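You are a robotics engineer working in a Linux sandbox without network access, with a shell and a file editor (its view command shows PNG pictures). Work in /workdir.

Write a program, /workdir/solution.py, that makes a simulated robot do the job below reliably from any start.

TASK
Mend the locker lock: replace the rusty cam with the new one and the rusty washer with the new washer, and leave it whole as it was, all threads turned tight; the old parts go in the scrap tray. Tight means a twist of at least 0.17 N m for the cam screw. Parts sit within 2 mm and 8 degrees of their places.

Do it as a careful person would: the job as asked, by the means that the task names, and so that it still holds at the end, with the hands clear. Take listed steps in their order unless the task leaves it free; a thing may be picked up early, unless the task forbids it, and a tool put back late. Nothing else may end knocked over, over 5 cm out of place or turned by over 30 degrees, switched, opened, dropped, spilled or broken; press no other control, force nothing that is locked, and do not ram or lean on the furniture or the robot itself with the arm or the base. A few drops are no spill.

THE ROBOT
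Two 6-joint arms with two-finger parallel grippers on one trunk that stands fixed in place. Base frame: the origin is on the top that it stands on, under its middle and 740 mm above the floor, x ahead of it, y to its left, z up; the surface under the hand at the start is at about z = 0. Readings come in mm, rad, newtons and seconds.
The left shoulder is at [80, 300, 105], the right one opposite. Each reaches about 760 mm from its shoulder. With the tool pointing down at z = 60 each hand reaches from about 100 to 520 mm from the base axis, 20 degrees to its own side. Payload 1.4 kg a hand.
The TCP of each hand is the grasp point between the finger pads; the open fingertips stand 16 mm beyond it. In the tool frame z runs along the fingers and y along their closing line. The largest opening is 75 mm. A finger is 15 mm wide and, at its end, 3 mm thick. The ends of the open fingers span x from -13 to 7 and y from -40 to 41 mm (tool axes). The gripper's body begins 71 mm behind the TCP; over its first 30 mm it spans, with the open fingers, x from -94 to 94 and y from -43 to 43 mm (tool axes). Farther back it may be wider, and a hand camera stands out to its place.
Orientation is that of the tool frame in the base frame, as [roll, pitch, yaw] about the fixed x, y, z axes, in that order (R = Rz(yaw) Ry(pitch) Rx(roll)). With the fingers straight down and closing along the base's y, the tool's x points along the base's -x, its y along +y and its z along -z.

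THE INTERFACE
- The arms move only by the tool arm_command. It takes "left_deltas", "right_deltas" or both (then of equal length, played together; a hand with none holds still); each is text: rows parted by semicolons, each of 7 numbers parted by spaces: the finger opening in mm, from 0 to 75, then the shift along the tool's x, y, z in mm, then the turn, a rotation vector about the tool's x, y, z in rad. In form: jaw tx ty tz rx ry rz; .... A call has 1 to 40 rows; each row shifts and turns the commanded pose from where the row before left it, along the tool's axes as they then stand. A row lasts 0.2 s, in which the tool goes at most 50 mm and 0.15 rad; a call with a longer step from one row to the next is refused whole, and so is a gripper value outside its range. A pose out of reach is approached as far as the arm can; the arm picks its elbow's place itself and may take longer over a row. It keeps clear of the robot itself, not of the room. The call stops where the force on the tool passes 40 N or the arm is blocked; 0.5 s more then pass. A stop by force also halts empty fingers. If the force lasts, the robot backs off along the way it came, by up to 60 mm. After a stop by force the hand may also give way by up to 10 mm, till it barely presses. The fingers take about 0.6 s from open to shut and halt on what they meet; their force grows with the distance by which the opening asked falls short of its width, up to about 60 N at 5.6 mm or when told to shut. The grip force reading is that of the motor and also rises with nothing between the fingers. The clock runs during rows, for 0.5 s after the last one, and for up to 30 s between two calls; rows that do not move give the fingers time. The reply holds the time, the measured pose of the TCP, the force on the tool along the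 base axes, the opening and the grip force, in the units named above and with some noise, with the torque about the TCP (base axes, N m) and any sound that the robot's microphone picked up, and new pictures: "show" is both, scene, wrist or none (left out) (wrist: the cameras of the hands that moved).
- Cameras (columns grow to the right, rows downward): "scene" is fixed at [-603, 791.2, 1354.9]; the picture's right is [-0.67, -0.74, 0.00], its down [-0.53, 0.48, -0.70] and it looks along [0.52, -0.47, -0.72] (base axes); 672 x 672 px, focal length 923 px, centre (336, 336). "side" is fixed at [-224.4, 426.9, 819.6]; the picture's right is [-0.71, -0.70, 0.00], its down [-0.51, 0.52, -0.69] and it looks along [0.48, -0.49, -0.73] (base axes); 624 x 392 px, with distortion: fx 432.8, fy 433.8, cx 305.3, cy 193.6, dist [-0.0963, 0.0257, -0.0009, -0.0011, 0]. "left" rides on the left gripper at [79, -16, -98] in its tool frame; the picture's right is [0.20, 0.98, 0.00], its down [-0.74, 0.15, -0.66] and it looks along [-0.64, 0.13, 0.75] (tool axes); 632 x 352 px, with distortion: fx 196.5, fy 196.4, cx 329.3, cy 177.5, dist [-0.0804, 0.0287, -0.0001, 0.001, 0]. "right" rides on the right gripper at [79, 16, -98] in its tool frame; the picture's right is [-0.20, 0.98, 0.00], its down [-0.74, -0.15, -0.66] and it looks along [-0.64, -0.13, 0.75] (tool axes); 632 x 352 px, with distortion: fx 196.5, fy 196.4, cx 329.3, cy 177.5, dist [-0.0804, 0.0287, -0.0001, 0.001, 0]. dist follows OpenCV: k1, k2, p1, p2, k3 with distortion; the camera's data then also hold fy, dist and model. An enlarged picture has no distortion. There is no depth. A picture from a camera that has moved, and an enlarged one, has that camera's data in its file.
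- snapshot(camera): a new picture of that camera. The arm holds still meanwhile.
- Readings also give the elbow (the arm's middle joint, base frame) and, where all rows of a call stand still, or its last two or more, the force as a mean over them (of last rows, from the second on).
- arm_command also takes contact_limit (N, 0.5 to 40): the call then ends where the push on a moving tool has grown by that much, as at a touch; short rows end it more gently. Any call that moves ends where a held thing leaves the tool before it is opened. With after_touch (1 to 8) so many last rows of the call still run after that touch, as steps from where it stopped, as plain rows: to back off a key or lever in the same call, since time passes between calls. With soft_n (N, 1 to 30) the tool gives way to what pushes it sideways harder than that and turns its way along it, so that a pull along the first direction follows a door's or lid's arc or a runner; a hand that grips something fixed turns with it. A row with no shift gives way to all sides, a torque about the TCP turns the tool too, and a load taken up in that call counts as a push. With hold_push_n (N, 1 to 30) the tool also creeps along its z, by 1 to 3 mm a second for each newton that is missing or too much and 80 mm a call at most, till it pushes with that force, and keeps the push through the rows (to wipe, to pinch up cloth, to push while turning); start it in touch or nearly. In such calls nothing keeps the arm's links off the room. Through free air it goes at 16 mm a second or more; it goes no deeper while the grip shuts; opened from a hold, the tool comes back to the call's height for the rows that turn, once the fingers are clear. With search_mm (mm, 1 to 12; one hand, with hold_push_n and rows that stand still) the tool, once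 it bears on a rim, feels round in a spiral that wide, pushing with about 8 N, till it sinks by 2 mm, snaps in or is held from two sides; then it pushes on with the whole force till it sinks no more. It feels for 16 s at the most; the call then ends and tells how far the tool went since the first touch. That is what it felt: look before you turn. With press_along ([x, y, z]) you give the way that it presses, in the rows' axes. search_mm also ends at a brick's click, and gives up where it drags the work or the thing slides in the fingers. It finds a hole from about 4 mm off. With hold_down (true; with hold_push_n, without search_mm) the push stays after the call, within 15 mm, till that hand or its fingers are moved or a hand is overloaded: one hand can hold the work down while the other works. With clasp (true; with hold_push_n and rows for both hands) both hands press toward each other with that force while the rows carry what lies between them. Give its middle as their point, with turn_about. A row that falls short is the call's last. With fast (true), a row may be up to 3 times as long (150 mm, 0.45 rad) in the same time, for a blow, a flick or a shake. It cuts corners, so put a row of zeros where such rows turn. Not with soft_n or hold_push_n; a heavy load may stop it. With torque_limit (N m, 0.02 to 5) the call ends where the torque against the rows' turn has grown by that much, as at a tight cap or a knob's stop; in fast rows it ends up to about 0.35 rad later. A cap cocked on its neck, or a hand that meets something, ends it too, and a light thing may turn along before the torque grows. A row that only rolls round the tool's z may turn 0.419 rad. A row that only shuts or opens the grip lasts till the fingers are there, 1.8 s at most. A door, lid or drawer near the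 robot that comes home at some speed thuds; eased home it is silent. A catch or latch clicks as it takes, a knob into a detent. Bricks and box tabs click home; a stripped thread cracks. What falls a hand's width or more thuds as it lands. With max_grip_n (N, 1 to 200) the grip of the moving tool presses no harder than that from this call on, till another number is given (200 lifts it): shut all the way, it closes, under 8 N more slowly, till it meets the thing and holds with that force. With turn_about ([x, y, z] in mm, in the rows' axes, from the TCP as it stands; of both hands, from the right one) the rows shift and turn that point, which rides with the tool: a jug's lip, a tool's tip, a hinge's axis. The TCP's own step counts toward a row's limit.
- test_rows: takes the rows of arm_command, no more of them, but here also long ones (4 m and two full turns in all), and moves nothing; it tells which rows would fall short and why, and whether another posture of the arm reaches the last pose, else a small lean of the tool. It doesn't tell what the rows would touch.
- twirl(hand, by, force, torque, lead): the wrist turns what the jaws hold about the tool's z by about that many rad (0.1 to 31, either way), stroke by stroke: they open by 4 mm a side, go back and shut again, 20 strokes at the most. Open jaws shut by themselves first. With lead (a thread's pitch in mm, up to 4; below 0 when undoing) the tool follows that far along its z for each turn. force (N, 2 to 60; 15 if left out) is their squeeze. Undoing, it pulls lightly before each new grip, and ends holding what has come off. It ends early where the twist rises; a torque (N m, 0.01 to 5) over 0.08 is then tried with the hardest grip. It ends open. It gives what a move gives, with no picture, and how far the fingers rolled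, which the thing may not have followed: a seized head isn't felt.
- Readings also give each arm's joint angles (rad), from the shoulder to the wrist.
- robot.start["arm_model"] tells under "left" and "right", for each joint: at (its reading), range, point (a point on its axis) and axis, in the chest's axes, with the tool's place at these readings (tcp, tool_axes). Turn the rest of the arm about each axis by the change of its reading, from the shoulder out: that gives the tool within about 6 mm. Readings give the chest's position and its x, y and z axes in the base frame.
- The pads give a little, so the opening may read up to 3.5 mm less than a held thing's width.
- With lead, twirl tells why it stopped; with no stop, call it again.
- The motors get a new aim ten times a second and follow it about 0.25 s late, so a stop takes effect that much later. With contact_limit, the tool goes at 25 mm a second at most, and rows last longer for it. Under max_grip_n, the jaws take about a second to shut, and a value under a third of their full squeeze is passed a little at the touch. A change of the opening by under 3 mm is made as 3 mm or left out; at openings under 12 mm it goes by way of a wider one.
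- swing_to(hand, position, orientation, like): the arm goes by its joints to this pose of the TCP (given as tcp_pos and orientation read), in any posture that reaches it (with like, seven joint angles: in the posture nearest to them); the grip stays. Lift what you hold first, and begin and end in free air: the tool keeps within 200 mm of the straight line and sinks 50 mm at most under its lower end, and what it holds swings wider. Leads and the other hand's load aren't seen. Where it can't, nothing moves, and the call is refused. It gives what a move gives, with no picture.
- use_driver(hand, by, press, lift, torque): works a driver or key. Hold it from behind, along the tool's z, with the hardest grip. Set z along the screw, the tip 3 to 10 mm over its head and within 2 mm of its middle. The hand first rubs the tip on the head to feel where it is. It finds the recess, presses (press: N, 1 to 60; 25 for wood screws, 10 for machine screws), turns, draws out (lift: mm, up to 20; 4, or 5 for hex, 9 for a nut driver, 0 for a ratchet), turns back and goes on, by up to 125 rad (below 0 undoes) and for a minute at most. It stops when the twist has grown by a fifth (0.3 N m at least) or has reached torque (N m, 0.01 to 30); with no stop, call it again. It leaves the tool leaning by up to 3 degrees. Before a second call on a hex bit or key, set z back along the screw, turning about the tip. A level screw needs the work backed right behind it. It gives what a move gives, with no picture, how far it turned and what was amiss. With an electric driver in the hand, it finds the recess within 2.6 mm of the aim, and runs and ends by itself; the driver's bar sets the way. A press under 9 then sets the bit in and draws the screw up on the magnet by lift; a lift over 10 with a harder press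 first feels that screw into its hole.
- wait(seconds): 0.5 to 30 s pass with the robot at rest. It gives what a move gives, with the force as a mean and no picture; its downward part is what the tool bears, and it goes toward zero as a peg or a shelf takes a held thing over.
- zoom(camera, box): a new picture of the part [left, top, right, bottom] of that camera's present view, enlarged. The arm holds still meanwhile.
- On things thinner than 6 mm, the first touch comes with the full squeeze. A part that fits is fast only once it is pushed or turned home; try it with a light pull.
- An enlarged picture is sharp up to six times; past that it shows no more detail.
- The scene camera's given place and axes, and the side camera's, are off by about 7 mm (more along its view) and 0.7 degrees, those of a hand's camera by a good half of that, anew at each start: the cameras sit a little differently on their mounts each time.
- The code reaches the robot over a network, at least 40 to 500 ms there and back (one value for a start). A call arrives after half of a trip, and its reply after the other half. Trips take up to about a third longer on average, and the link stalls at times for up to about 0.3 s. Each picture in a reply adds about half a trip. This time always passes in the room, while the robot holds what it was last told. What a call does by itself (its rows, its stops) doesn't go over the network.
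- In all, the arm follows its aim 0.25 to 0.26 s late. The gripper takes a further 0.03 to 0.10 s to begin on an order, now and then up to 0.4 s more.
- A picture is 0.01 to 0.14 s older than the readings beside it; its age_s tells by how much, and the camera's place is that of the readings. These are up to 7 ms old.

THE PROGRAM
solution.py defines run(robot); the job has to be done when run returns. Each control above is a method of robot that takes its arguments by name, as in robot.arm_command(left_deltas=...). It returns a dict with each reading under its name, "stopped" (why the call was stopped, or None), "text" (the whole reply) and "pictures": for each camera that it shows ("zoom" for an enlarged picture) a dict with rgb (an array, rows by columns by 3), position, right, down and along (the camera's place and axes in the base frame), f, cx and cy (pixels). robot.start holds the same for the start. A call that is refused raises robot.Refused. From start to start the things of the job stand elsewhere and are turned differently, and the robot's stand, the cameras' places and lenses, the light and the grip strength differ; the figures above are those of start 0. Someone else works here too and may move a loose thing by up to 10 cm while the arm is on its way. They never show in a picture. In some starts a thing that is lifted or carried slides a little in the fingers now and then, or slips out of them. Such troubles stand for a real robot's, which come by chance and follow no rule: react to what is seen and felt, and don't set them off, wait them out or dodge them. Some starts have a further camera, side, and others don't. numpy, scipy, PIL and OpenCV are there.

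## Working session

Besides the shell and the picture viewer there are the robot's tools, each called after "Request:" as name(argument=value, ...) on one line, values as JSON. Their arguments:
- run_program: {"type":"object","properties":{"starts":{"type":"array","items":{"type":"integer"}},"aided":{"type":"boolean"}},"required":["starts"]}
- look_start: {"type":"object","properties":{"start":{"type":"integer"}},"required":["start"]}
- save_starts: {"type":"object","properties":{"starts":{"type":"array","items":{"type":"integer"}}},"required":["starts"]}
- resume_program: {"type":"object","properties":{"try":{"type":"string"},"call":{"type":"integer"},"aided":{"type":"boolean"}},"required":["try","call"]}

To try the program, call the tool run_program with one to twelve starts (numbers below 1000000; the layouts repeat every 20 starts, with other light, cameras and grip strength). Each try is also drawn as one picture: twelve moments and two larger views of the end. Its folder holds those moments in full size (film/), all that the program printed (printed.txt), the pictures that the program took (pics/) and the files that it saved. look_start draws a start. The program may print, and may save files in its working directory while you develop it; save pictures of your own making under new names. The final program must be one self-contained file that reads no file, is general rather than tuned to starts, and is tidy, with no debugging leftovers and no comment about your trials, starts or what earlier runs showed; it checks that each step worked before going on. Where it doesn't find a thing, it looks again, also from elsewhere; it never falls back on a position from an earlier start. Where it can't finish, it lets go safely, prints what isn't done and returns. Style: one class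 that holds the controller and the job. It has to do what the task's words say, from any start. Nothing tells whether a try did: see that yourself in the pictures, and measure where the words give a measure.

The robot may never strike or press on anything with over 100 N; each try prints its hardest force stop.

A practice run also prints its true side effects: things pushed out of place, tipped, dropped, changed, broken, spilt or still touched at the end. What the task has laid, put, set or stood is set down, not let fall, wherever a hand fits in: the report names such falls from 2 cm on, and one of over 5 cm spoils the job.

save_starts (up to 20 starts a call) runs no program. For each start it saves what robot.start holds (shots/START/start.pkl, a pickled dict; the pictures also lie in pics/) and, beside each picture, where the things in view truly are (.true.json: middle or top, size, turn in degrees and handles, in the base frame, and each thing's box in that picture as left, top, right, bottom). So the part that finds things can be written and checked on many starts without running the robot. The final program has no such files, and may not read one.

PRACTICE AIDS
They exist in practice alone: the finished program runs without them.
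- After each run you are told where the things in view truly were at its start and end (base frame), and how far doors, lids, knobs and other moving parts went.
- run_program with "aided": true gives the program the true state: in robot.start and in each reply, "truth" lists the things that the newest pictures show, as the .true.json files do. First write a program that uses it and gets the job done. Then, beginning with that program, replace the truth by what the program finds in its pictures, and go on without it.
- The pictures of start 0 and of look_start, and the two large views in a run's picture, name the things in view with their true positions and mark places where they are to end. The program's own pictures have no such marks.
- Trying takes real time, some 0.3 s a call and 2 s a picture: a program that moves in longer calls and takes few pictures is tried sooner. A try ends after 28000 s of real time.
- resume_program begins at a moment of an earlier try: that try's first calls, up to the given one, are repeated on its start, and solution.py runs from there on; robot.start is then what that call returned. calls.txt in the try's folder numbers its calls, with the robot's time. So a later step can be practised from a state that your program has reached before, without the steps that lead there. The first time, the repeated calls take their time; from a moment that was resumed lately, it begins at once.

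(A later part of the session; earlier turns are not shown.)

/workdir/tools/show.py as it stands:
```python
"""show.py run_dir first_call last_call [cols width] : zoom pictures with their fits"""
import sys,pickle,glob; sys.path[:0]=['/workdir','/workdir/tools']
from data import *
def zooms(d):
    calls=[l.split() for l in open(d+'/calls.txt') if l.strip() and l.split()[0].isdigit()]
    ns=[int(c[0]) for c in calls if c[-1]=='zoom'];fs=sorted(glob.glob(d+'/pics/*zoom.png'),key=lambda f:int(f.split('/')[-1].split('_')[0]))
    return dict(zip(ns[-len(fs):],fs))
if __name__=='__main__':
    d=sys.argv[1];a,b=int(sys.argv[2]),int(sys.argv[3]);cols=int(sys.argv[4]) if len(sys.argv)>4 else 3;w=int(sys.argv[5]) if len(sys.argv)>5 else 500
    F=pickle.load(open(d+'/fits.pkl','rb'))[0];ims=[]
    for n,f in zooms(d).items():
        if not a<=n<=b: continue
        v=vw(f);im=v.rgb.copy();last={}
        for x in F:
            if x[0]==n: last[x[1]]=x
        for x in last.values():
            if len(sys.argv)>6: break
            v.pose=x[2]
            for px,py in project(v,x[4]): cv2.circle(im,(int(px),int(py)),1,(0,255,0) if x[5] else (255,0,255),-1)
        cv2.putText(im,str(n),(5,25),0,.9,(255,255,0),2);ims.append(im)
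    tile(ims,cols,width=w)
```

Request:
run_program(starts=[0,5,8,13,7,17], aided=true)

```text
start 0: the program ran to its end; ended at 420 s after 237 calls; force stops 0; side effects: none; picture: runs/042_start0/film.png
truly, at the start (base frame, mm): new washer middle [183.0, 151.0, 2.0], turned -78.0 degrees; new cam middle [188.0, 63.0, 18.0], turned -114.0 degrees; cam screw middle [300.0, -90.0, 57.0], turned -90.0 degrees; rusty cam middle [300.0, -79.0, 58.0], turned -90.0 degrees; rusty washer middle [300.0, -90.0, 55.0], turned -90.0 degrees; scrap tray top [270.0, 260.0, 4.0], turned -98.0 degrees; red scrap tray middle [270.0, 260.0, 15.0], turned -98.0 degrees; leaflet middle [602.0, -145.0, 133.0], turned -87.0 degrees; cross screwdriver middle [338.0, 6.0, 15.0], turned -78.0 degrees; spares board middle [197.0, 21.0, 10.0], turned -114.0 degrees
truly, at the end (base frame, mm): new washer middle [183.0, 151.0, 2.0], turned -78.0 degrees; new cam middle [188.0, 63.0, 18.0], turned -114.0 degrees; cam screw middle [226.0, 7.0, 18.0], turned -18.0 degrees; rusty cam middle [196.0, -24.0, 10.0], turned -156.0 degrees; rusty washer middle [300.0, -90.0, 56.0], turned -91.0 degrees; red scrap tray middle [270.0, 260.0, 15.0], turned -98.0 degrees; leaflet middle [602.0, -145.0, 133.0], turned -87.0 degrees; cross screwdriver middle [338.0, 6.0, 15.0], turned -78.0 degrees; spares board middle [196.0, 22.0, 10.0], turned -114.0 degrees
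Stopped, as a place is out of the left arm's reach. Not done: scrap the rusty cam; scrap the rusty washer; fit the new washer; fit the new cam; put the screw back and tighten it; check the lock.

start 5: the program ran to its end; ended at 381 s after 209 calls; force stops 0; side effects: none; picture: runs/042_start5/film.png
truly, at the start (base frame, mm): new washer middle [218.0, 0.0, 10.0], turned 21.0 degrees; new cam middle [175.0, -29.0, 18.0], turned -62.0 degrees; cam screw middle [300.0, -190.0, 57.0], turned -90.0 degrees; rusty cam middle [300.0, -179.0, 58.0], turned -90.0 degrees; rusty washer middle [300.0, -190.0, 55.0], turned -90.0 degrees; scrap tray top [235.0, 135.0, 4.0], turned -110.0 degrees; leaflet middle [578.0, -308.0, 133.0], turned -103.0 degrees; red scrap tray middle [235.0, 135.0, 15.0], turned -110.0 degrees; cross screwdriver middle [371.0, -60.0, 15.0], turned -81.0 degrees; spares board middle [213.0, -48.0, 10.0], turned -62.0 degrees
truly, at the end (base frame, mm): new washer middle [218.0, 0.0, 10.0], turned 21.0 degrees; new cam middle [175.0, -29.0, 18.0], turned -62.0 degrees; cam screw middle [243.0, -32.0, 18.0], turned -6.0 degrees; rusty cam middle [225.0, 111.0, 6.0], turned -111.0 degrees; rusty washer middle [300.0, -190.0, 56.0], turned -91.0 degrees; scrap tray top [233.0, 135.0, 4.0], turned -110.0 degrees; leaflet middle [578.0, -308.0, 133.0], turned -103.0 degrees; red scrap tray middle [233.0, 135.0, 15.0], turned -110.0 degrees; cross screwdriver middle [371.0, -60.0, 15.0], turned -81.0 degrees; spares board middle [213.0, -48.0, 10.0], turned -62.0 degrees
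Stopped, as a place is out of the right arm's reach. Not done: scrap the rusty cam; scrap the rusty washer; fit the new washer; fit the new cam; put the screw back and tighten it; check the lock.

start 8: the program ran to its end; ended at 662 s after 340 calls; force stops 0; side effects: none; picture: runs/042_start8/film.png
truly, at the start (base frame, mm): new washer middle [238.0, -83.0, 2.0], turned -9.0 degrees; new cam middle [122.0, 30.0, 18.0], turned -108.0 degrees; cam screw middle [250.0, -140.0, 57.0], turned -90.0 degrees; rusty cam middle [250.0, -129.0, 58.0], turned -90.0 degrees; rusty washer middle [250.0, -140.0, 55.0], turned -90.0 degrees; scrap tray top [359.0, 221.0, 4.0], turned -103.0 degrees; red scrap tray middle [359.0, 221.0, 15.0], turned -103.0 degrees; leaflet middle [532.0, -248.0, 133.0], turned -94.0 degrees; cross screwdriver middle [339.0, 24.0, 15.0], turned -69.0 degrees; spares board middle [135.0, -10.0, 10.0], turned -108.0 degrees
truly, at the end (base frame, mm): new washer middle [250.0, -140.0, 56.0], turned -90.0 degrees; new cam middle [249.0, -141.0, 61.0], turned -90.0 degrees; cam screw middle [145.0, -14.0, 16.0], turned 50.0 degrees; rusty cam middle [368.0, 211.0, 6.0], turned -119.0 degrees; rusty washer middle [367.0, 269.0, 6.0], turned -19.0 degrees; scrap tray top [366.0, 238.0, 4.0], turned -103.0 degrees; spares board middle [135.0, -11.0, 10.0], turned -108.0 degrees; red scrap tray middle [366.0, 238.0, 15.0], turned -103.0 degrees; cross screwdriver middle [339.0, 24.0, 15.0], turned -69.0 degrees; leaflet middle [552.0, -262.0, 133.0], turned -98.0 degrees
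Stopped, as the right arm finds no way up. Not done: fit the new cam; put the screw back and tighten it; check the lock.

start 13: the program ran to its end; ended at 656 s after 339 calls; force stops 0; side effects: none; picture: runs/042_start13/film.png
truly, at the start (base frame, mm): new washer middle [170.0, -255.0, 2.0], turned 65.0 degrees; new cam middle [184.0, -113.0, 18.0], turned -127.0 degrees; cam screw middle [300.0, -190.0, 57.0], turned -90.0 degrees; rusty cam middle [300.0, -179.0, 58.0], turned -90.0 degrees; rusty washer middle [300.0, -190.0, 55.0], turned -90.0 degrees; scrap tray top [174.0, 87.0, 4.0], turned -71.0 degrees; leaflet middle [569.0, -174.0, 133.0], turned -89.0 degrees; spares board middle [183.0, -156.0, 10.0], turned -127.0 degrees; cross screwdriver middle [323.0, -44.0, 15.0], turned -86.0 degrees; red scrap tray middle [174.0, 87.0, 15.0], turned -71.0 degrees
truly, at the end (base frame, mm): new washer middle [170.0, -255.0, 2.0], turned 65.0 degrees; new cam middle [184.0, -114.0, 18.0], turned -127.0 degrees; cam screw middle [209.0, -176.0, 18.0], turned 42.0 degrees; rusty cam middle [174.0, 53.0, 6.0], turned 72.0 degrees; rusty washer middle [160.0, 112.0, 6.0], turned -14.0 degrees; scrap tray top [170.0, 89.0, 4.0], turned -71.0 degrees; spares board middle [183.0, -156.0, 10.0], turned -127.0 degrees; cross screwdriver middle [330.0, -40.0, 15.0], turned -60.0 degrees; red scrap tray middle [170.0, 89.0, 15.0], turned -71.0 degrees; leaflet middle [569.0, -174.0, 133.0], turned -89.0 degrees
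Stopped, as a place is out of the right arm's reach. Not done: fit the new washer; fit the new cam; put the screw back and tighten it; check the lock.

start 7: the program ran to its end; ended at 67 s after 46 calls; force stops 0; side effects: none; picture: runs/042_start7/film.png
truly, at the start (base frame, mm): new washer middle [89.0, -18.0, 6.0], turned 128.0 degrees; new cam middle [141.0, 71.0, 18.0], turned -99.0 degrees; cam screw middle [300.0, -90.0, 57.0], turned -90.0 degrees; rusty cam middle [300.0, -79.0, 58.0], turned -90.0 degrees; rusty washer middle [300.0, -90.0, 55.0], turned -90.0 degrees; scrap tray top [304.0, 294.0, 4.0], turned -64.0 degrees; red scrap tray middle [304.0, 294.0, 15.0], turned -64.0 degrees; leaflet middle [575.0, -173.0, 133.0], turned -84.0 degrees; cross screwdriver middle [349.0, 16.0, 15.0], turned -98.0 degrees; spares board middle [160.0, 33.0, 10.0], turned -99.0 degrees
truly, at the end (base frame, mm): new washer middle [89.0, -18.0, 6.0], turned 128.0 degrees; new cam middle [141.0, 71.0, 18.0], turned -99.0 degrees; cam screw middle [300.0, -90.0, 57.0], turned -90.0 degrees; rusty cam middle [300.0, -79.0, 58.0], turned -90.0 degrees; rusty washer middle [300.0, -90.0, 55.0], turned -90.0 degrees; scrap tray top [304.0, 294.0, 4.0], turned -64.0 degrees; red scrap tray middle [304.0, 294.0, 15.0], turned -64.0 degrees; leaflet middle [575.0, -173.0, 133.0], turned -84.0 degrees; cross screwdriver middle [349.0, 16.0, 15.0], turned -98.0 degrees; spares board middle [160.0, 33.0, 10.0], turned -99.0 degrees
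Stopped, as a place is out of the right arm's reach. Not done: find the parts; take the screw out; scrap the rusty cam; scrap the rusty washer; fit the new washer; fit the new cam; put the screw back and tighten it; check the lock.

start 17: the program ran to its end; ended at 1025 s after 457 calls; force stops 0; side effects: none; picture: runs/042_start17/film.png
truly, at the start (base frame, mm): new washer middle [289.0, 125.0, 10.0], turned -119.0 degrees; new cam middle [230.0, 170.0, 18.0], turned -124.0 degrees; cam screw middle [300.0, -40.0, 57.0], turned -90.0 degrees; rusty cam middle [300.0, -29.0, 58.0], turned -90.0 degrees; rusty washer middle [300.0, -40.0, 55.0], turned -90.0 degrees; scrap tray top [410.0, 313.0, 4.0], turned -110.0 degrees; red scrap tray middle [410.0, 313.0, 15.0], turned -110.0 degrees; cross screwdriver middle [370.0, 115.0, 15.0], turned -89.0 degrees; leaflet middle [554.0, -127.0, 133.0], turned -86.0 degrees; spares board middle [232.0, 127.0, 10.0], turned -124.0 degrees
truly, at the end (base frame, mm): new washer middle [300.0, -40.0, 55.0], turned 179.0 degrees; new cam middle [300.0, -30.0, 58.0], turned -92.0 degrees; cam screw middle [300.0, -40.0, 57.0], turned 70.0 degrees; rusty cam middle [412.0, 343.0, 6.0], turned 6.0 degrees; rusty washer middle [410.0, 297.0, 6.0], turned 3.0 degrees; scrap tray top [411.0, 315.0, 4.0], turned -109.0 degrees; red scrap tray middle [411.0, 315.0, 15.0], turned -109.0 degrees; cross screwdriver middle [370.0, 115.0, 15.0], turned -89.0 degrees; spares board middle [232.0, 127.0, 10.0], turned -124.0 degrees; leaflet middle [554.0, -127.0, 133.0], turned -86.0 degrees
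Done: the lock is mended and the old parts are in the tray.
```

```bash
cd /workdir; for s in 0 5 7; do echo == $s; grep -v "  fit\|  trim\|  tip" runs/042_start$s/log.txt | cut -c1-150 | awk '/MARK unscrew/{f=1} f||s==7' s=$s | tail -32; done; tail -5 runs/042_start7/log.txt
```

```text
== 0
159 MARK unscrew 301.0
159   plan left rusty cam (15,) cost 9.7 h270 l15 open 59
159   plan right rusty cam (15,) cost 3.3 h0 l0 open 38
160   plan left rusty cam (15,) cost 9.7 h270 l15 open 59
162   plan left rusty cam (5,) cost 7.3 h180 l20 open 38
168 pick ['left', 'rusty cam'] -> False w 38.1 9.2 t 324.9
170 find ['left', 'rusty cam'] ->  w 38.1 9.2 t 326.3
170   plan left rusty cam (15,) cost 5.5 h180 l10 open 38
170   plan right rusty cam (15,) cost 3.3 h0 l5 open 38
170   plan left rusty cam (15,) cost 5.5 h180 l10 open 38
172   plan left rusty cam (5,) cost 8.2 h270 l5 open 59
192 let_go ['left', 55] ->  w 54.5 9.2 t 364.0
192 lay_down ['left', 'board'] -> True w 54.5 9.2 t 364.0
231 lower_screw ['.', '.', np.float64(30.93)] -> True w 64.5 9.2 t 408.6
235 let_go ['right', 24] ->  w 64.5 24.0 t 413.9
235 MARK park_screw 413.9
237 withdraw [] ->  w 64.5 34.0 t 419.5
== 5
129 MARK unscrew 272.3
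129   plan left rusty cam (15,) None
129   plan right rusty cam (15,) cost 5.0 h0 l0 open 38
172 lower_screw ['.', '.', np.float64(58.7)] -> True w 60.0 9.2 t 319.6
176 let_go ['right', 24] ->  w 60.0 24.2 t 325.4
176 MARK park_screw 325.4
176   plan left rusty cam (15,) None
176   plan right rusty cam (15,) cost 4.9 h0 l0 open 38
176   plan right rusty cam (15,) cost 4.9 h0 l0 open 38
178   plan right rusty cam (5,) cost 4.4 h0 l0 open 38
198 pick ['right', 'rusty cam'] -> True w 60.0 22.5 t 355.8
205 let_go ['right', 34] ->  w 60.0 34.5 t 371.3
205 lay_down ['right', 'tray'] -> True w 60.0 34.5 t 371.3
209 withdraw [] ->  w 69.9 44.4 t 380.9
== 7
3 calibrate ['left'] ->  w 60.0 75.2 t 4.2
11 calibrate ['right'] ->  w 60.0 60.0 t 17.1
46 withdraw [] ->  w 70.0 70.0 t 66.6
32   fit WASHER NO 0.23 0.68 [381.31  23.32  -5.48] yaw 47.7 [3.3 5. ]
33   fit WASHER NO 0.29 0.71 [377.42 111.17  18.15] yaw 86.8 [-4.3  1.1]
36   fit WASHER NO 0.38 0.73 [102.71 -30.46   2.88] yaw 133.0 [-8.4  4.4]
37   fit WASHER NO 0.40 0.69 [111.28 -11.51  24.05] yaw 143.4 [-10.2   7.6]
46 withdraw [] ->  w 70.0 70.0 t 66.6
```

```bash
cd /workdir && for s in 8 13; do echo == $s; grep -v "  fit\|  trim\|  tip" runs/042_start$s/log.txt | cut -c1-150 | awk '/MARK unscrew/{f=1} f' | tail -70; done
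```

```text
== 8
143 MARK unscrew 285.4
143   plan left rusty cam (15,) None
143   plan right rusty cam (15,) cost 3.1 h0 l0 open 38
175 lower_screw ['.', '.', np.float64(100.48)] -> True w 60.0 9.0 t 322.7
179 let_go ['right', 24] ->  w 60.0 23.8 t 328.2
179 MARK park_screw 328.2
179   plan left rusty cam (15,) None
179   plan right rusty cam (15,) cost 3.2 h0 l0 open 38
179   plan right rusty cam (15,) cost 3.2 h0 l0 open 38
181   plan right rusty cam (5,) cost 3.5 h0 l0 open 38
194 pick ['right', 'rusty cam'] -> True w 60.0 22.3 t 350.1
201 let_go ['right', 34] ->  w 60.0 34.2 t 371.3
201 lay_down ['right', 'tray'] -> True w 60.0 34.2 t 371.3
204 find ['right', 'tray'] ->  w 60.0 34.2 t 374.5
204 in_tray ['rusty cam'] -> True w 60.0 34.2 t 374.5
204 MARK scrap_rusty_cam 374.5
204   plan left rusty washer (15,) cost 11.8 h225 l25 open 46
204   plan right rusty washer (15,) cost 4.5 h0 l0 open 46
205   plan left rusty washer (15,) cost 11.8 h225 l25 open 46
207   plan left rusty washer (5,) cost 9.1 h195 l20 open 46
219 pick ['left', 'rusty washer'] -> True w 30.4 34.2 t 411.1
226 let_go ['left', 42] ->  w 41.5 34.2 t 427.8
226 lay_down ['left', 'tray'] -> True w 41.5 34.2 t 427.8
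229 find ['left', 'tray'] ->  w 41.5 34.2 t 430.6
229 in_tray ['rusty washer'] -> True w 41.5 34.2 t 430.6
229 MARK scrap_rusty_washer 430.6
229   plan left new washer (15,) cost 20.8 h195 l20 open 46
229   plan right new washer (15,) cost 2.2 h0 l0 open 46
230   plan right new washer (15,) cost 2.2 h0 l0 open 46
233   plan right new washer (5,) cost 2.5 h0 l0 open 46
245 pick ['right', 'new washer'] -> True w 41.5 30.2 t 459.2
252   hook (-1, 1) [ 247.02 -136.63   65.44] moved [ 1.72 -1.53 -7.58] [0.8, -1.0, 7.4]
253 is_seated ['right', '.', 3] -> True w 41.5 30.2 t 482.7
256 let_go ['right', 44] ->  w 41.5 44.4 t 486.6
256 seat ['right'] -> True w 41.5 44.4 t 486.6
256 MARK fit_new_new_washer 486.6
256   plan left new cam (15, False) cost 16.0 h270 l10 open 59
256   plan left new cam (15,) cost 116.0 h270 l10 open 59
256   plan right new cam (15,) cost 11.2 h0 l5 open 38
256   plan right new cam (15,) cost 11.2 h0 l5 open 38
259   plan right new cam (5,) cost 8.9 h0 l0 open 38
269 pick ['right', 'new cam'] -> True w 41.5 22.3 t 504.6
279   hook (-1, 1) [ 245.11 -145.44   65.49] moved [ 0.18  0.19 -1.96] [0.8, 1.3, 12.0]
280 is_seated ['right', '.', 0] -> False w 41.5 22.3 t 531.7
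291   hook (-1, 1) [ 244.9  -145.28   64.7 ] moved [ 0.69  0.13 -1.5 ] [-0.1, 1.7, 12.5]
292 is_seated ['right', '.', 0] -> False w 41.5 22.3 t 557.6
301   hook (-1, 1) [ 243.12 -147.34   64.5 ] moved [ 0.76 -0.25 -1.33] [0.3, 2.9, 11.6]
302 is_seated ['right', '.', 0] -> False w 41.5 22.3 t 581.0
312   hook (-1, 1) [ 245.24 -146.13   64.75] moved [ 0.9  -0.14 -2.33] [1.0, 2.2, 9.6]
313 is_seated ['right', '.', 0] -> False w 41.5 22.3 t 606.1
322   hook (-1, 1) [ 244.82 -145.95   65.6 ] moved [ 1.35 -2.64 -2.26] [0.9, 2.8, 10.0]
323 is_seated ['right', '.', 0] -> False w 41.5 22.3 t 629.5
333   hook (-1, 1) [ 243.17 -148.02   67.41] moved [ 2.45 -4.99 -3.21] [1.2, 3.1, 7.0]
334 is_seated ['right', '.', 0] -> False w 41.5 22.3 t 654.2
335 seat ['right'] -> False w 41.5 22.3 t 655.8
336 STOP stopped in row 2 (right hand): the force on the tool changed by as much as was asked; the commanded pose now l
340 withdraw [] ->  w 51.6 32.5 t 662.2
== 13
174 MARK unscrew 368.1
174   plan left rusty cam (15,) None
174   plan right rusty cam (15,) cost 4.4 h0 l0 open 38
192 lower_screw ['.', '.', np.float64(146.3)] -> True w 60.0 9.3 t 397.8
196 let_go ['right', 24] ->  w 60.0 24.4 t 404.7
196 MARK park_screw 404.7
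196   plan left rusty cam (15,) None
196   plan right rusty cam (15,) cost 4.4 h0 l0 open 38
196   plan right rusty cam (15,) cost 4.4 h0 l0 open 38
199   plan right rusty cam (5,) cost 5.6 h0 l0 open 38
214 let_go ['right', 38] ->  w 60.0 38.5 t 434.9
214 pick ['right', 'rusty cam'] -> False w 60.0 38.5 t 434.9
218 find ['right', 'rusty cam'] ->  w 60.0 38.5 t 436.0
218   plan left rusty cam (15,) cost 32.0 h90 l30 open 52
218   plan right rusty cam (15,) cost 2.8 h180 l10 open 38
218   plan right rusty cam (15,) cost 2.8 h180 l10 open 38
220   plan right rusty cam (5,) cost 3.0 h180 l10 open 38
235 let_go ['right', 38] ->  w 60.0 38.0 t 467.9
235 pick ['right', 'rusty cam'] -> False w 60.0 38.0 t 467.9
237 find ['right', 'rusty cam'] ->  w 60.0 38.0 t 469.6
237   plan left rusty cam (15,) cost 27.8 h90 l30 open 52
237   plan right rusty cam (15,) cost 5.3 h180 l10 open 38
237   plan right rusty cam (15,) cost 5.3 h180 l10 open 38
239   plan right rusty cam (5,) cost 5.3 h180 l10 open 38
259 pick ['right', 'rusty cam'] -> True w 60.0 22.3 t 505.6
266 let_go ['right', 34] ->  w 60.0 34.3 t 523.1
266 lay_down ['right', 'tray'] -> True w 60.0 34.3 t 523.1
269 find ['right', 'tray'] ->  w 60.0 34.3 t 526.5
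269 in_tray ['rusty cam'] -> True w 60.0 34.3 t 526.5
269 MARK scrap_rusty_cam 526.5
269   plan left rusty washer (15,) None
269   plan right rusty washer (15,) cost 4.8 h270 l5 open 46
269   plan right rusty washer (15,) cost 4.8 h270 l5 open 46
272   plan right rusty washer (5,) cost 4.8 h270 l5 open 46
293 pick ['right', 'rusty washer'] -> True w 60.0 30.4 t 567.7
300 let_go ['right', 42] ->  w 60.0 42.4 t 587.3
300 lay_down ['right', 'tray'] -> True w 60.0 42.4 t 587.3
303 find ['right', 'tray'] ->  w 60.0 42.4 t 591.0
303 in_tray ['rusty washer'] -> True w 60.0 42.4 t 591.0
303 MARK scrap_rusty_washer 591.0
303   plan left new washer (15, False) None
303   plan left new washer (15,) None
303   plan right new washer (15,) cost 14.8 h15 l5 open 39
303   plan right new washer (15,) cost 14.8 h15 l5 open 39
306   plan right new washer (5,) cost 28.9 h15 l5 open 39
339 withdraw [] ->  w 70.0 49.0 t 655.9
```

View /workdir/runs/042_start8/film.png

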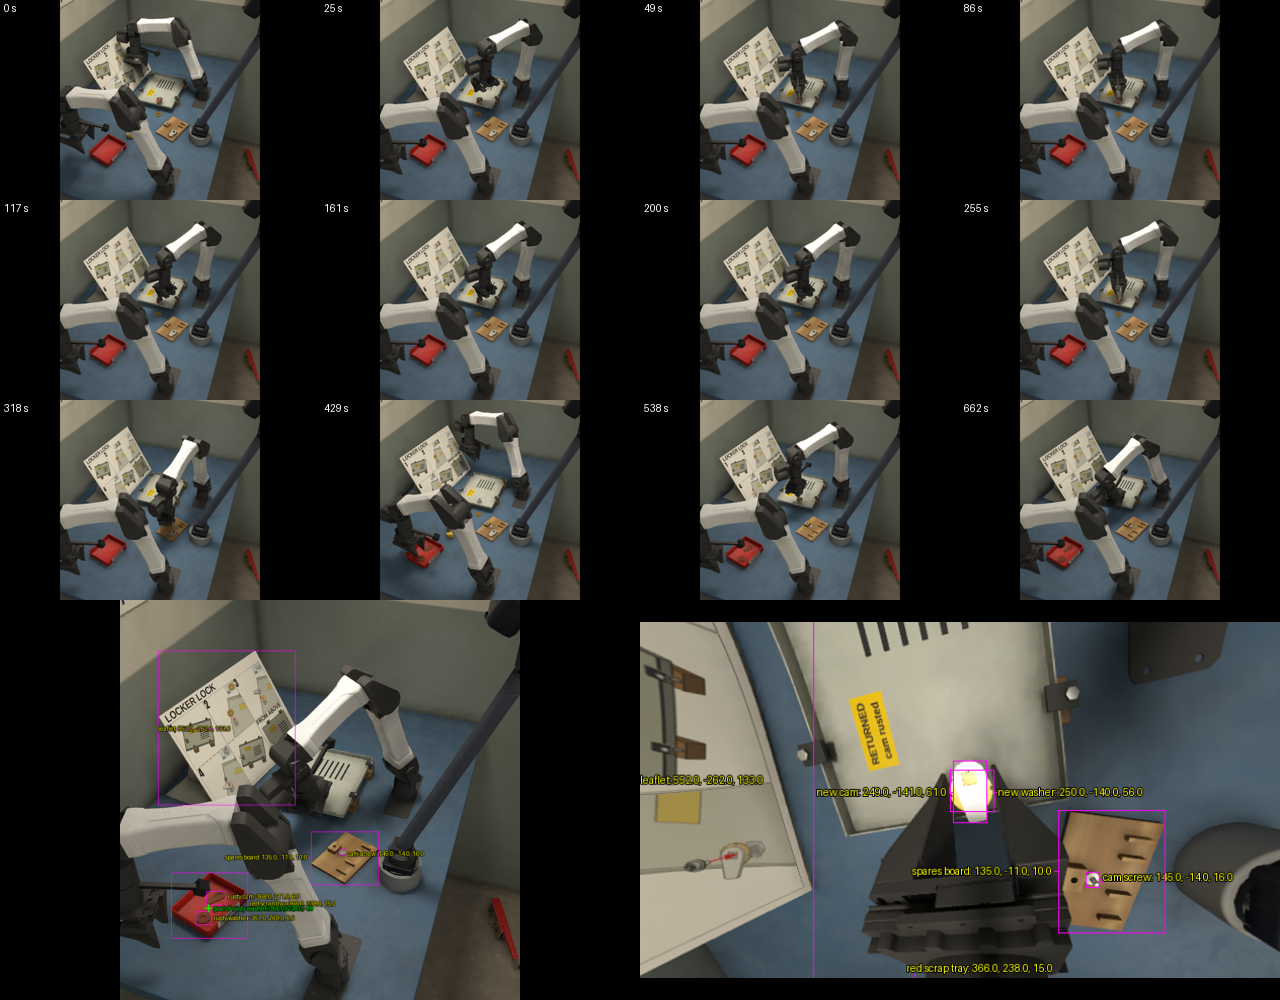

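```bash
cd /workdir && awk '$1>=256 && $1<=293' runs/042_start8/log.txt | cut -c1-150; python3 tools/show.py runs/042_start8 257 335 4 480
```

```text
256 let_go ['right', 44] ->  w 41.5 44.4 t 486.6
256 seat ['right'] -> True w 41.5 44.4 t 486.6
256 MARK fit_new_new_washer 486.6
256   plan left new cam (15, False) cost 16.0 h270 l10 open 59
256   plan left new cam (15,) cost 116.0 h270 l10 open 59
256   plan right new cam (15,) cost 11.2 h0 l5 open 38
256   plan right new cam (15,) cost 11.2 h0 l5 open 38
258   fit CAM OK 0.94 0.61 [113.02  19.92  23.97] yaw 68.4 [ 2.1 -1.3]
259   fit BOARD OK 0.90 0.46 [127.28 -12.44  10.86] yaw 68.8 [ 2.3 -1.3]
259   plan right new cam (5,) cost 8.9 h0 l0 open 38
261   fit CAM OK 0.93 0.65 [114.54  17.67  24.61] yaw 68.2 [ 1.7 -1.1]
263   trim True 2 [ 1.7 -1.  -8.5] -> [ 0.43 -0.74 -1.  ] [ 1.4 -0.2 -0.2]
264   fit CAM OK 0.93 0.65 [114.39  17.24  24.48] yaw 68.3 [ 1.7 -0.9]
266   trim True 2 [ 0.4 -0.3 -8.4] -> [0.61 0.49 0.38] [ 1.7 -0.  -0.1]
269   fit CAM NO 0.52 0.45 [113.23  12.34  42.39] yaw 69.3 [ 0.2 -0.7]
269   fit CAM OK 0.89 0.46 [113.97  13.94  41.58] yaw 68.7 [1.9 0.9]
269 pick ['right', 'new cam'] -> True w 41.5 22.3 t 504.6
272   fit CAM OK 0.86 0.45 [ 247.75 -141.9    94.1 ] yaw 85.8 [ 1.6 -0.5]
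272   fit LOCK_WITH_WASHER OK 0.86 0.66 [ 246.47 -144.29   61.46] yaw 85.7 [ 1.2 -0.4]
276   trim True 3 [ 0.1  1.3 -7.8] -> [-0.15 -0.15  0.07] [ 0.6 -0.8  0. ]
278   trim True 2 [-0.2 -0.1 -2.7] -> [-0.29 -0.35 -0.83] [ 0.5 -0.9  0.1]
279   hook (-1, 1) [ 245.11 -145.44   65.49] moved [ 0.18  0.19 -1.96] [0.8, 1.3, 12.0]
280   fit CAM OK 0.90 0.46 [ 245.29 -145.86   63.  ] yaw 85.1 [ 1.4 -1.3]
280   fit BORE OK 0.85 1.00 [ 246.21 -145.28   62.99] yaw 85.1 [ 1.4 -1.3]
280 is_seated ['right', '.', 0] -> False w 41.5 22.3 t 531.7
283   fit CAM OK 0.90 0.45 [ 246.8  -145.61   95.76] yaw 85.7 [ 1.7 -0.2]
283   fit LOCK_WITH_WASHER OK 0.87 0.58 [ 246.41 -144.16   61.17] yaw 85.6 [ 1.2 -0.2]
288   trim True 4 [ 1.   0.4 -7.5] -> [-0.27 -0.26 -0.63] [ 0.9 -0.9  0.1]
290   trim True 2 [-0.3 -0.2 -3.4] -> [-0.14 -0.36 -0.33] [ 1.3 -1.3  0.2]
291   hook (-1, 1) [ 244.9  -145.28   64.7 ] moved [ 0.69  0.13 -1.5 ] [-0.1, 1.7, 12.5]
292   fit CAM OK 0.90 0.45 [ 245.7  -145.68   62.94] yaw 85.3 [ 1.3 -1.6]
292 is_seated ['right', '.', 0] -> False w 41.5 22.3 t 557.6
```

View /workdir/pics/a.png

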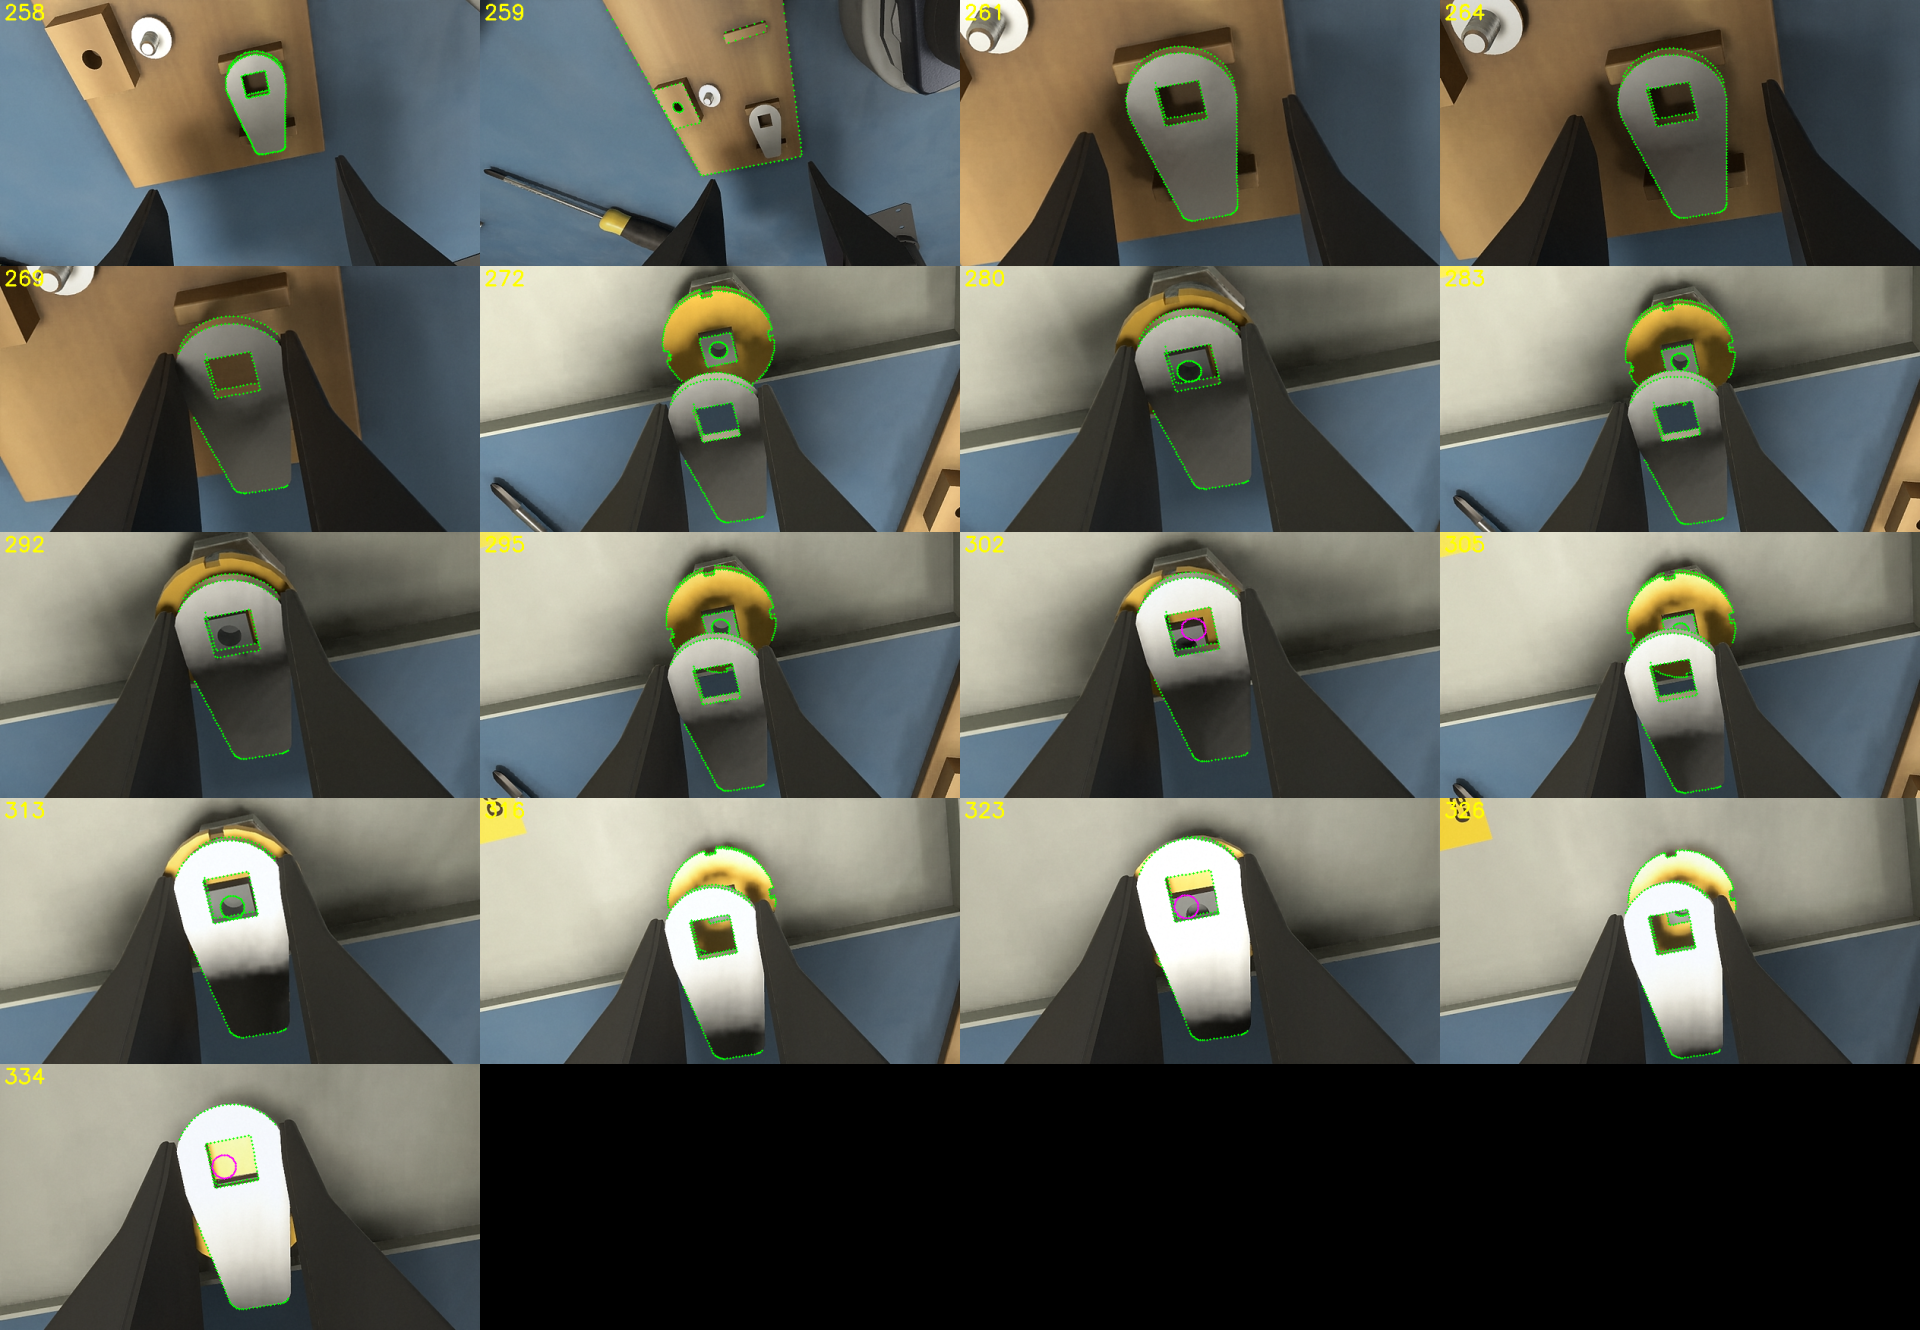

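```bash
cd /workdir && awk '$1>=143 && $1<=179' runs/042_start8/log.txt | grep -v "trim\|plan" | cut -c1-120; awk '$1>=129 && $1<=176' runs/042_start5/log.txt | grep "tip" | cut -c1-120 | tr '\n' ' '; python3 tools/show.py runs/042_start8 143 179 4 480
```

```text
143   twist 210 {'pull': 14} did 207.8 rise 14.5 w 9.0 -0.04 58.3 
143 MARK unscrew 285.4
145   fit BOARD OK 0.91 0.55 [129.9  -10.85  10.29] yaw 68.5 [ 1.4 -1. ]
147   fit LOOSE_SCREW OK 0.72 0.30 [161.3  -25.81  49.68] yaw 100.5 [ 1.9 -1.5]
147   fit BLOCK OK 0.90 0.64 [162.89 -24.65  23.84] yaw 68.3 [ 1.7 -1.1]
149   fit LOOSE_SCREW OK 0.71 0.31 [162.75 -25.86  41.36] yaw 100.5 [ 2.2 -0.2]
149   fit BLOCK OK 0.91 0.51 [163.13 -24.81  23.52] yaw 68.3 [ 1.9 -1.1]
151   fit BLOCK OK 0.93 0.35 [163.17 -25.05  23.79] yaw 68.3 [ 1.7 -1. ]
151   tip [-0.8  0.9  1.9]
153   fit BLOCK OK 0.52 0.49 [162.71 -32.65  30.29] yaw 68.3 [ 1.7 -1. ]
153   tip [ 5.8 -1.9 -6.2]
155   fit BLOCK OK 0.51 0.42 [162.97 -33.62  29.99] yaw 68.1 [ 1.4 -1. ]
155   tip [ 3.7 -1.1 -6.2]
157   fit BLOCK NO 0.50 0.42 [162.96 -33.69  29.99] yaw 68.1 [ 1.3 -0.9]
157   tip [ 3.6 -1.1 -6.2]
159   fit BLOCK OK 0.52 0.41 [162.52 -33.73  30.04] yaw 68.1 [ 1.4 -1. ]
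159   tip [ 3.6 -1.2 -6.2]
161   fit BLOCK OK 0.52 0.41 [162.24 -33.34  29.83] yaw 68.1 [ 1.3 -0.9]
161   tip [ 3.5 -1.2 -6. ]
163   fit BLOCK OK 0.56 0.40 [162.   -33.1   29.24] yaw 68.1 [ 1.3 -0.9]
163   tip [ 3.1 -1.2 -5.6]
165   fit BLOCK OK 0.57 0.38 [161.92 -33.52  29.22] yaw 68.1 [ 1.3 -0.9]
165   tip [ 2.8 -1.2 -5.4]
167   fit BLOCK OK 0.57 0.36 [162.57 -33.48  29.47] yaw 68.1 [ 1.3 -0.8]
167   tip [ 2.7 -1.3 -5.5]
169   fit BLOCK OK 0.58 0.36 [162.3  -33.62  29.54] yaw 68.1 [ 1.3 -0.7]
169   tip [ 2.7 -1.3 -5.5]
171   fit BLOCK OK 0.60 0.35 [162.35 -33.52  29.4 ] yaw 68.2 [ 1.4 -0.7]
171   tip [ 2.6 -1.3 -5.5]
173   fit BLOCK OK 0.58 0.35 [161.91 -33.48  29.54] yaw 68.2 [ 1.5 -0.7]
173   tip [ 2.5 -1.3 -5.5]
175   fit BLOCK OK 0.60 0.33 [162.02 -33.38  29.12] yaw 68.2 [ 1.5 -0.7]
175   tip [ 2.2 -1.  -5.1]
175 lower_screw ['.', '.', np.float64(100.48)] -> True w 60.0 9.0 t 322.7
179 let_go ['right', 24] ->  w 60.0 23.8 t 328.2
179 MARK park_screw 328.2
141   tip [0.5 0.1 3.2] 143   tip [0.4 0.1 3.1] 145   tip [-0.   0.   1.6] 147   tip [2.6 0.  1. ] 149   tip [2.4 0.  0.8] 151   tip [2.4 0.  0.8] 152   tip [2.4 0.  0.9] 154   tip [ 1.6 -0.6  0.8] 156   tip [ 0.6 -0.6  0.9] 158   tip [ 0.6 -0.6  1. ] 160   tip [ 0.5 -0.5  0.9] 162   tip [ 0.5 -0.5  0.9] 164   tip [-0.  -0.6 -1.3] 166   tip [ 0.9 -0.5 -1.4] 168   tip [ 0.8 -0.5 -1.5] 170   tip [ 0.8 -0.5 -1.6] 172   tip [-0.2 -0.5 -4.3] 
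```

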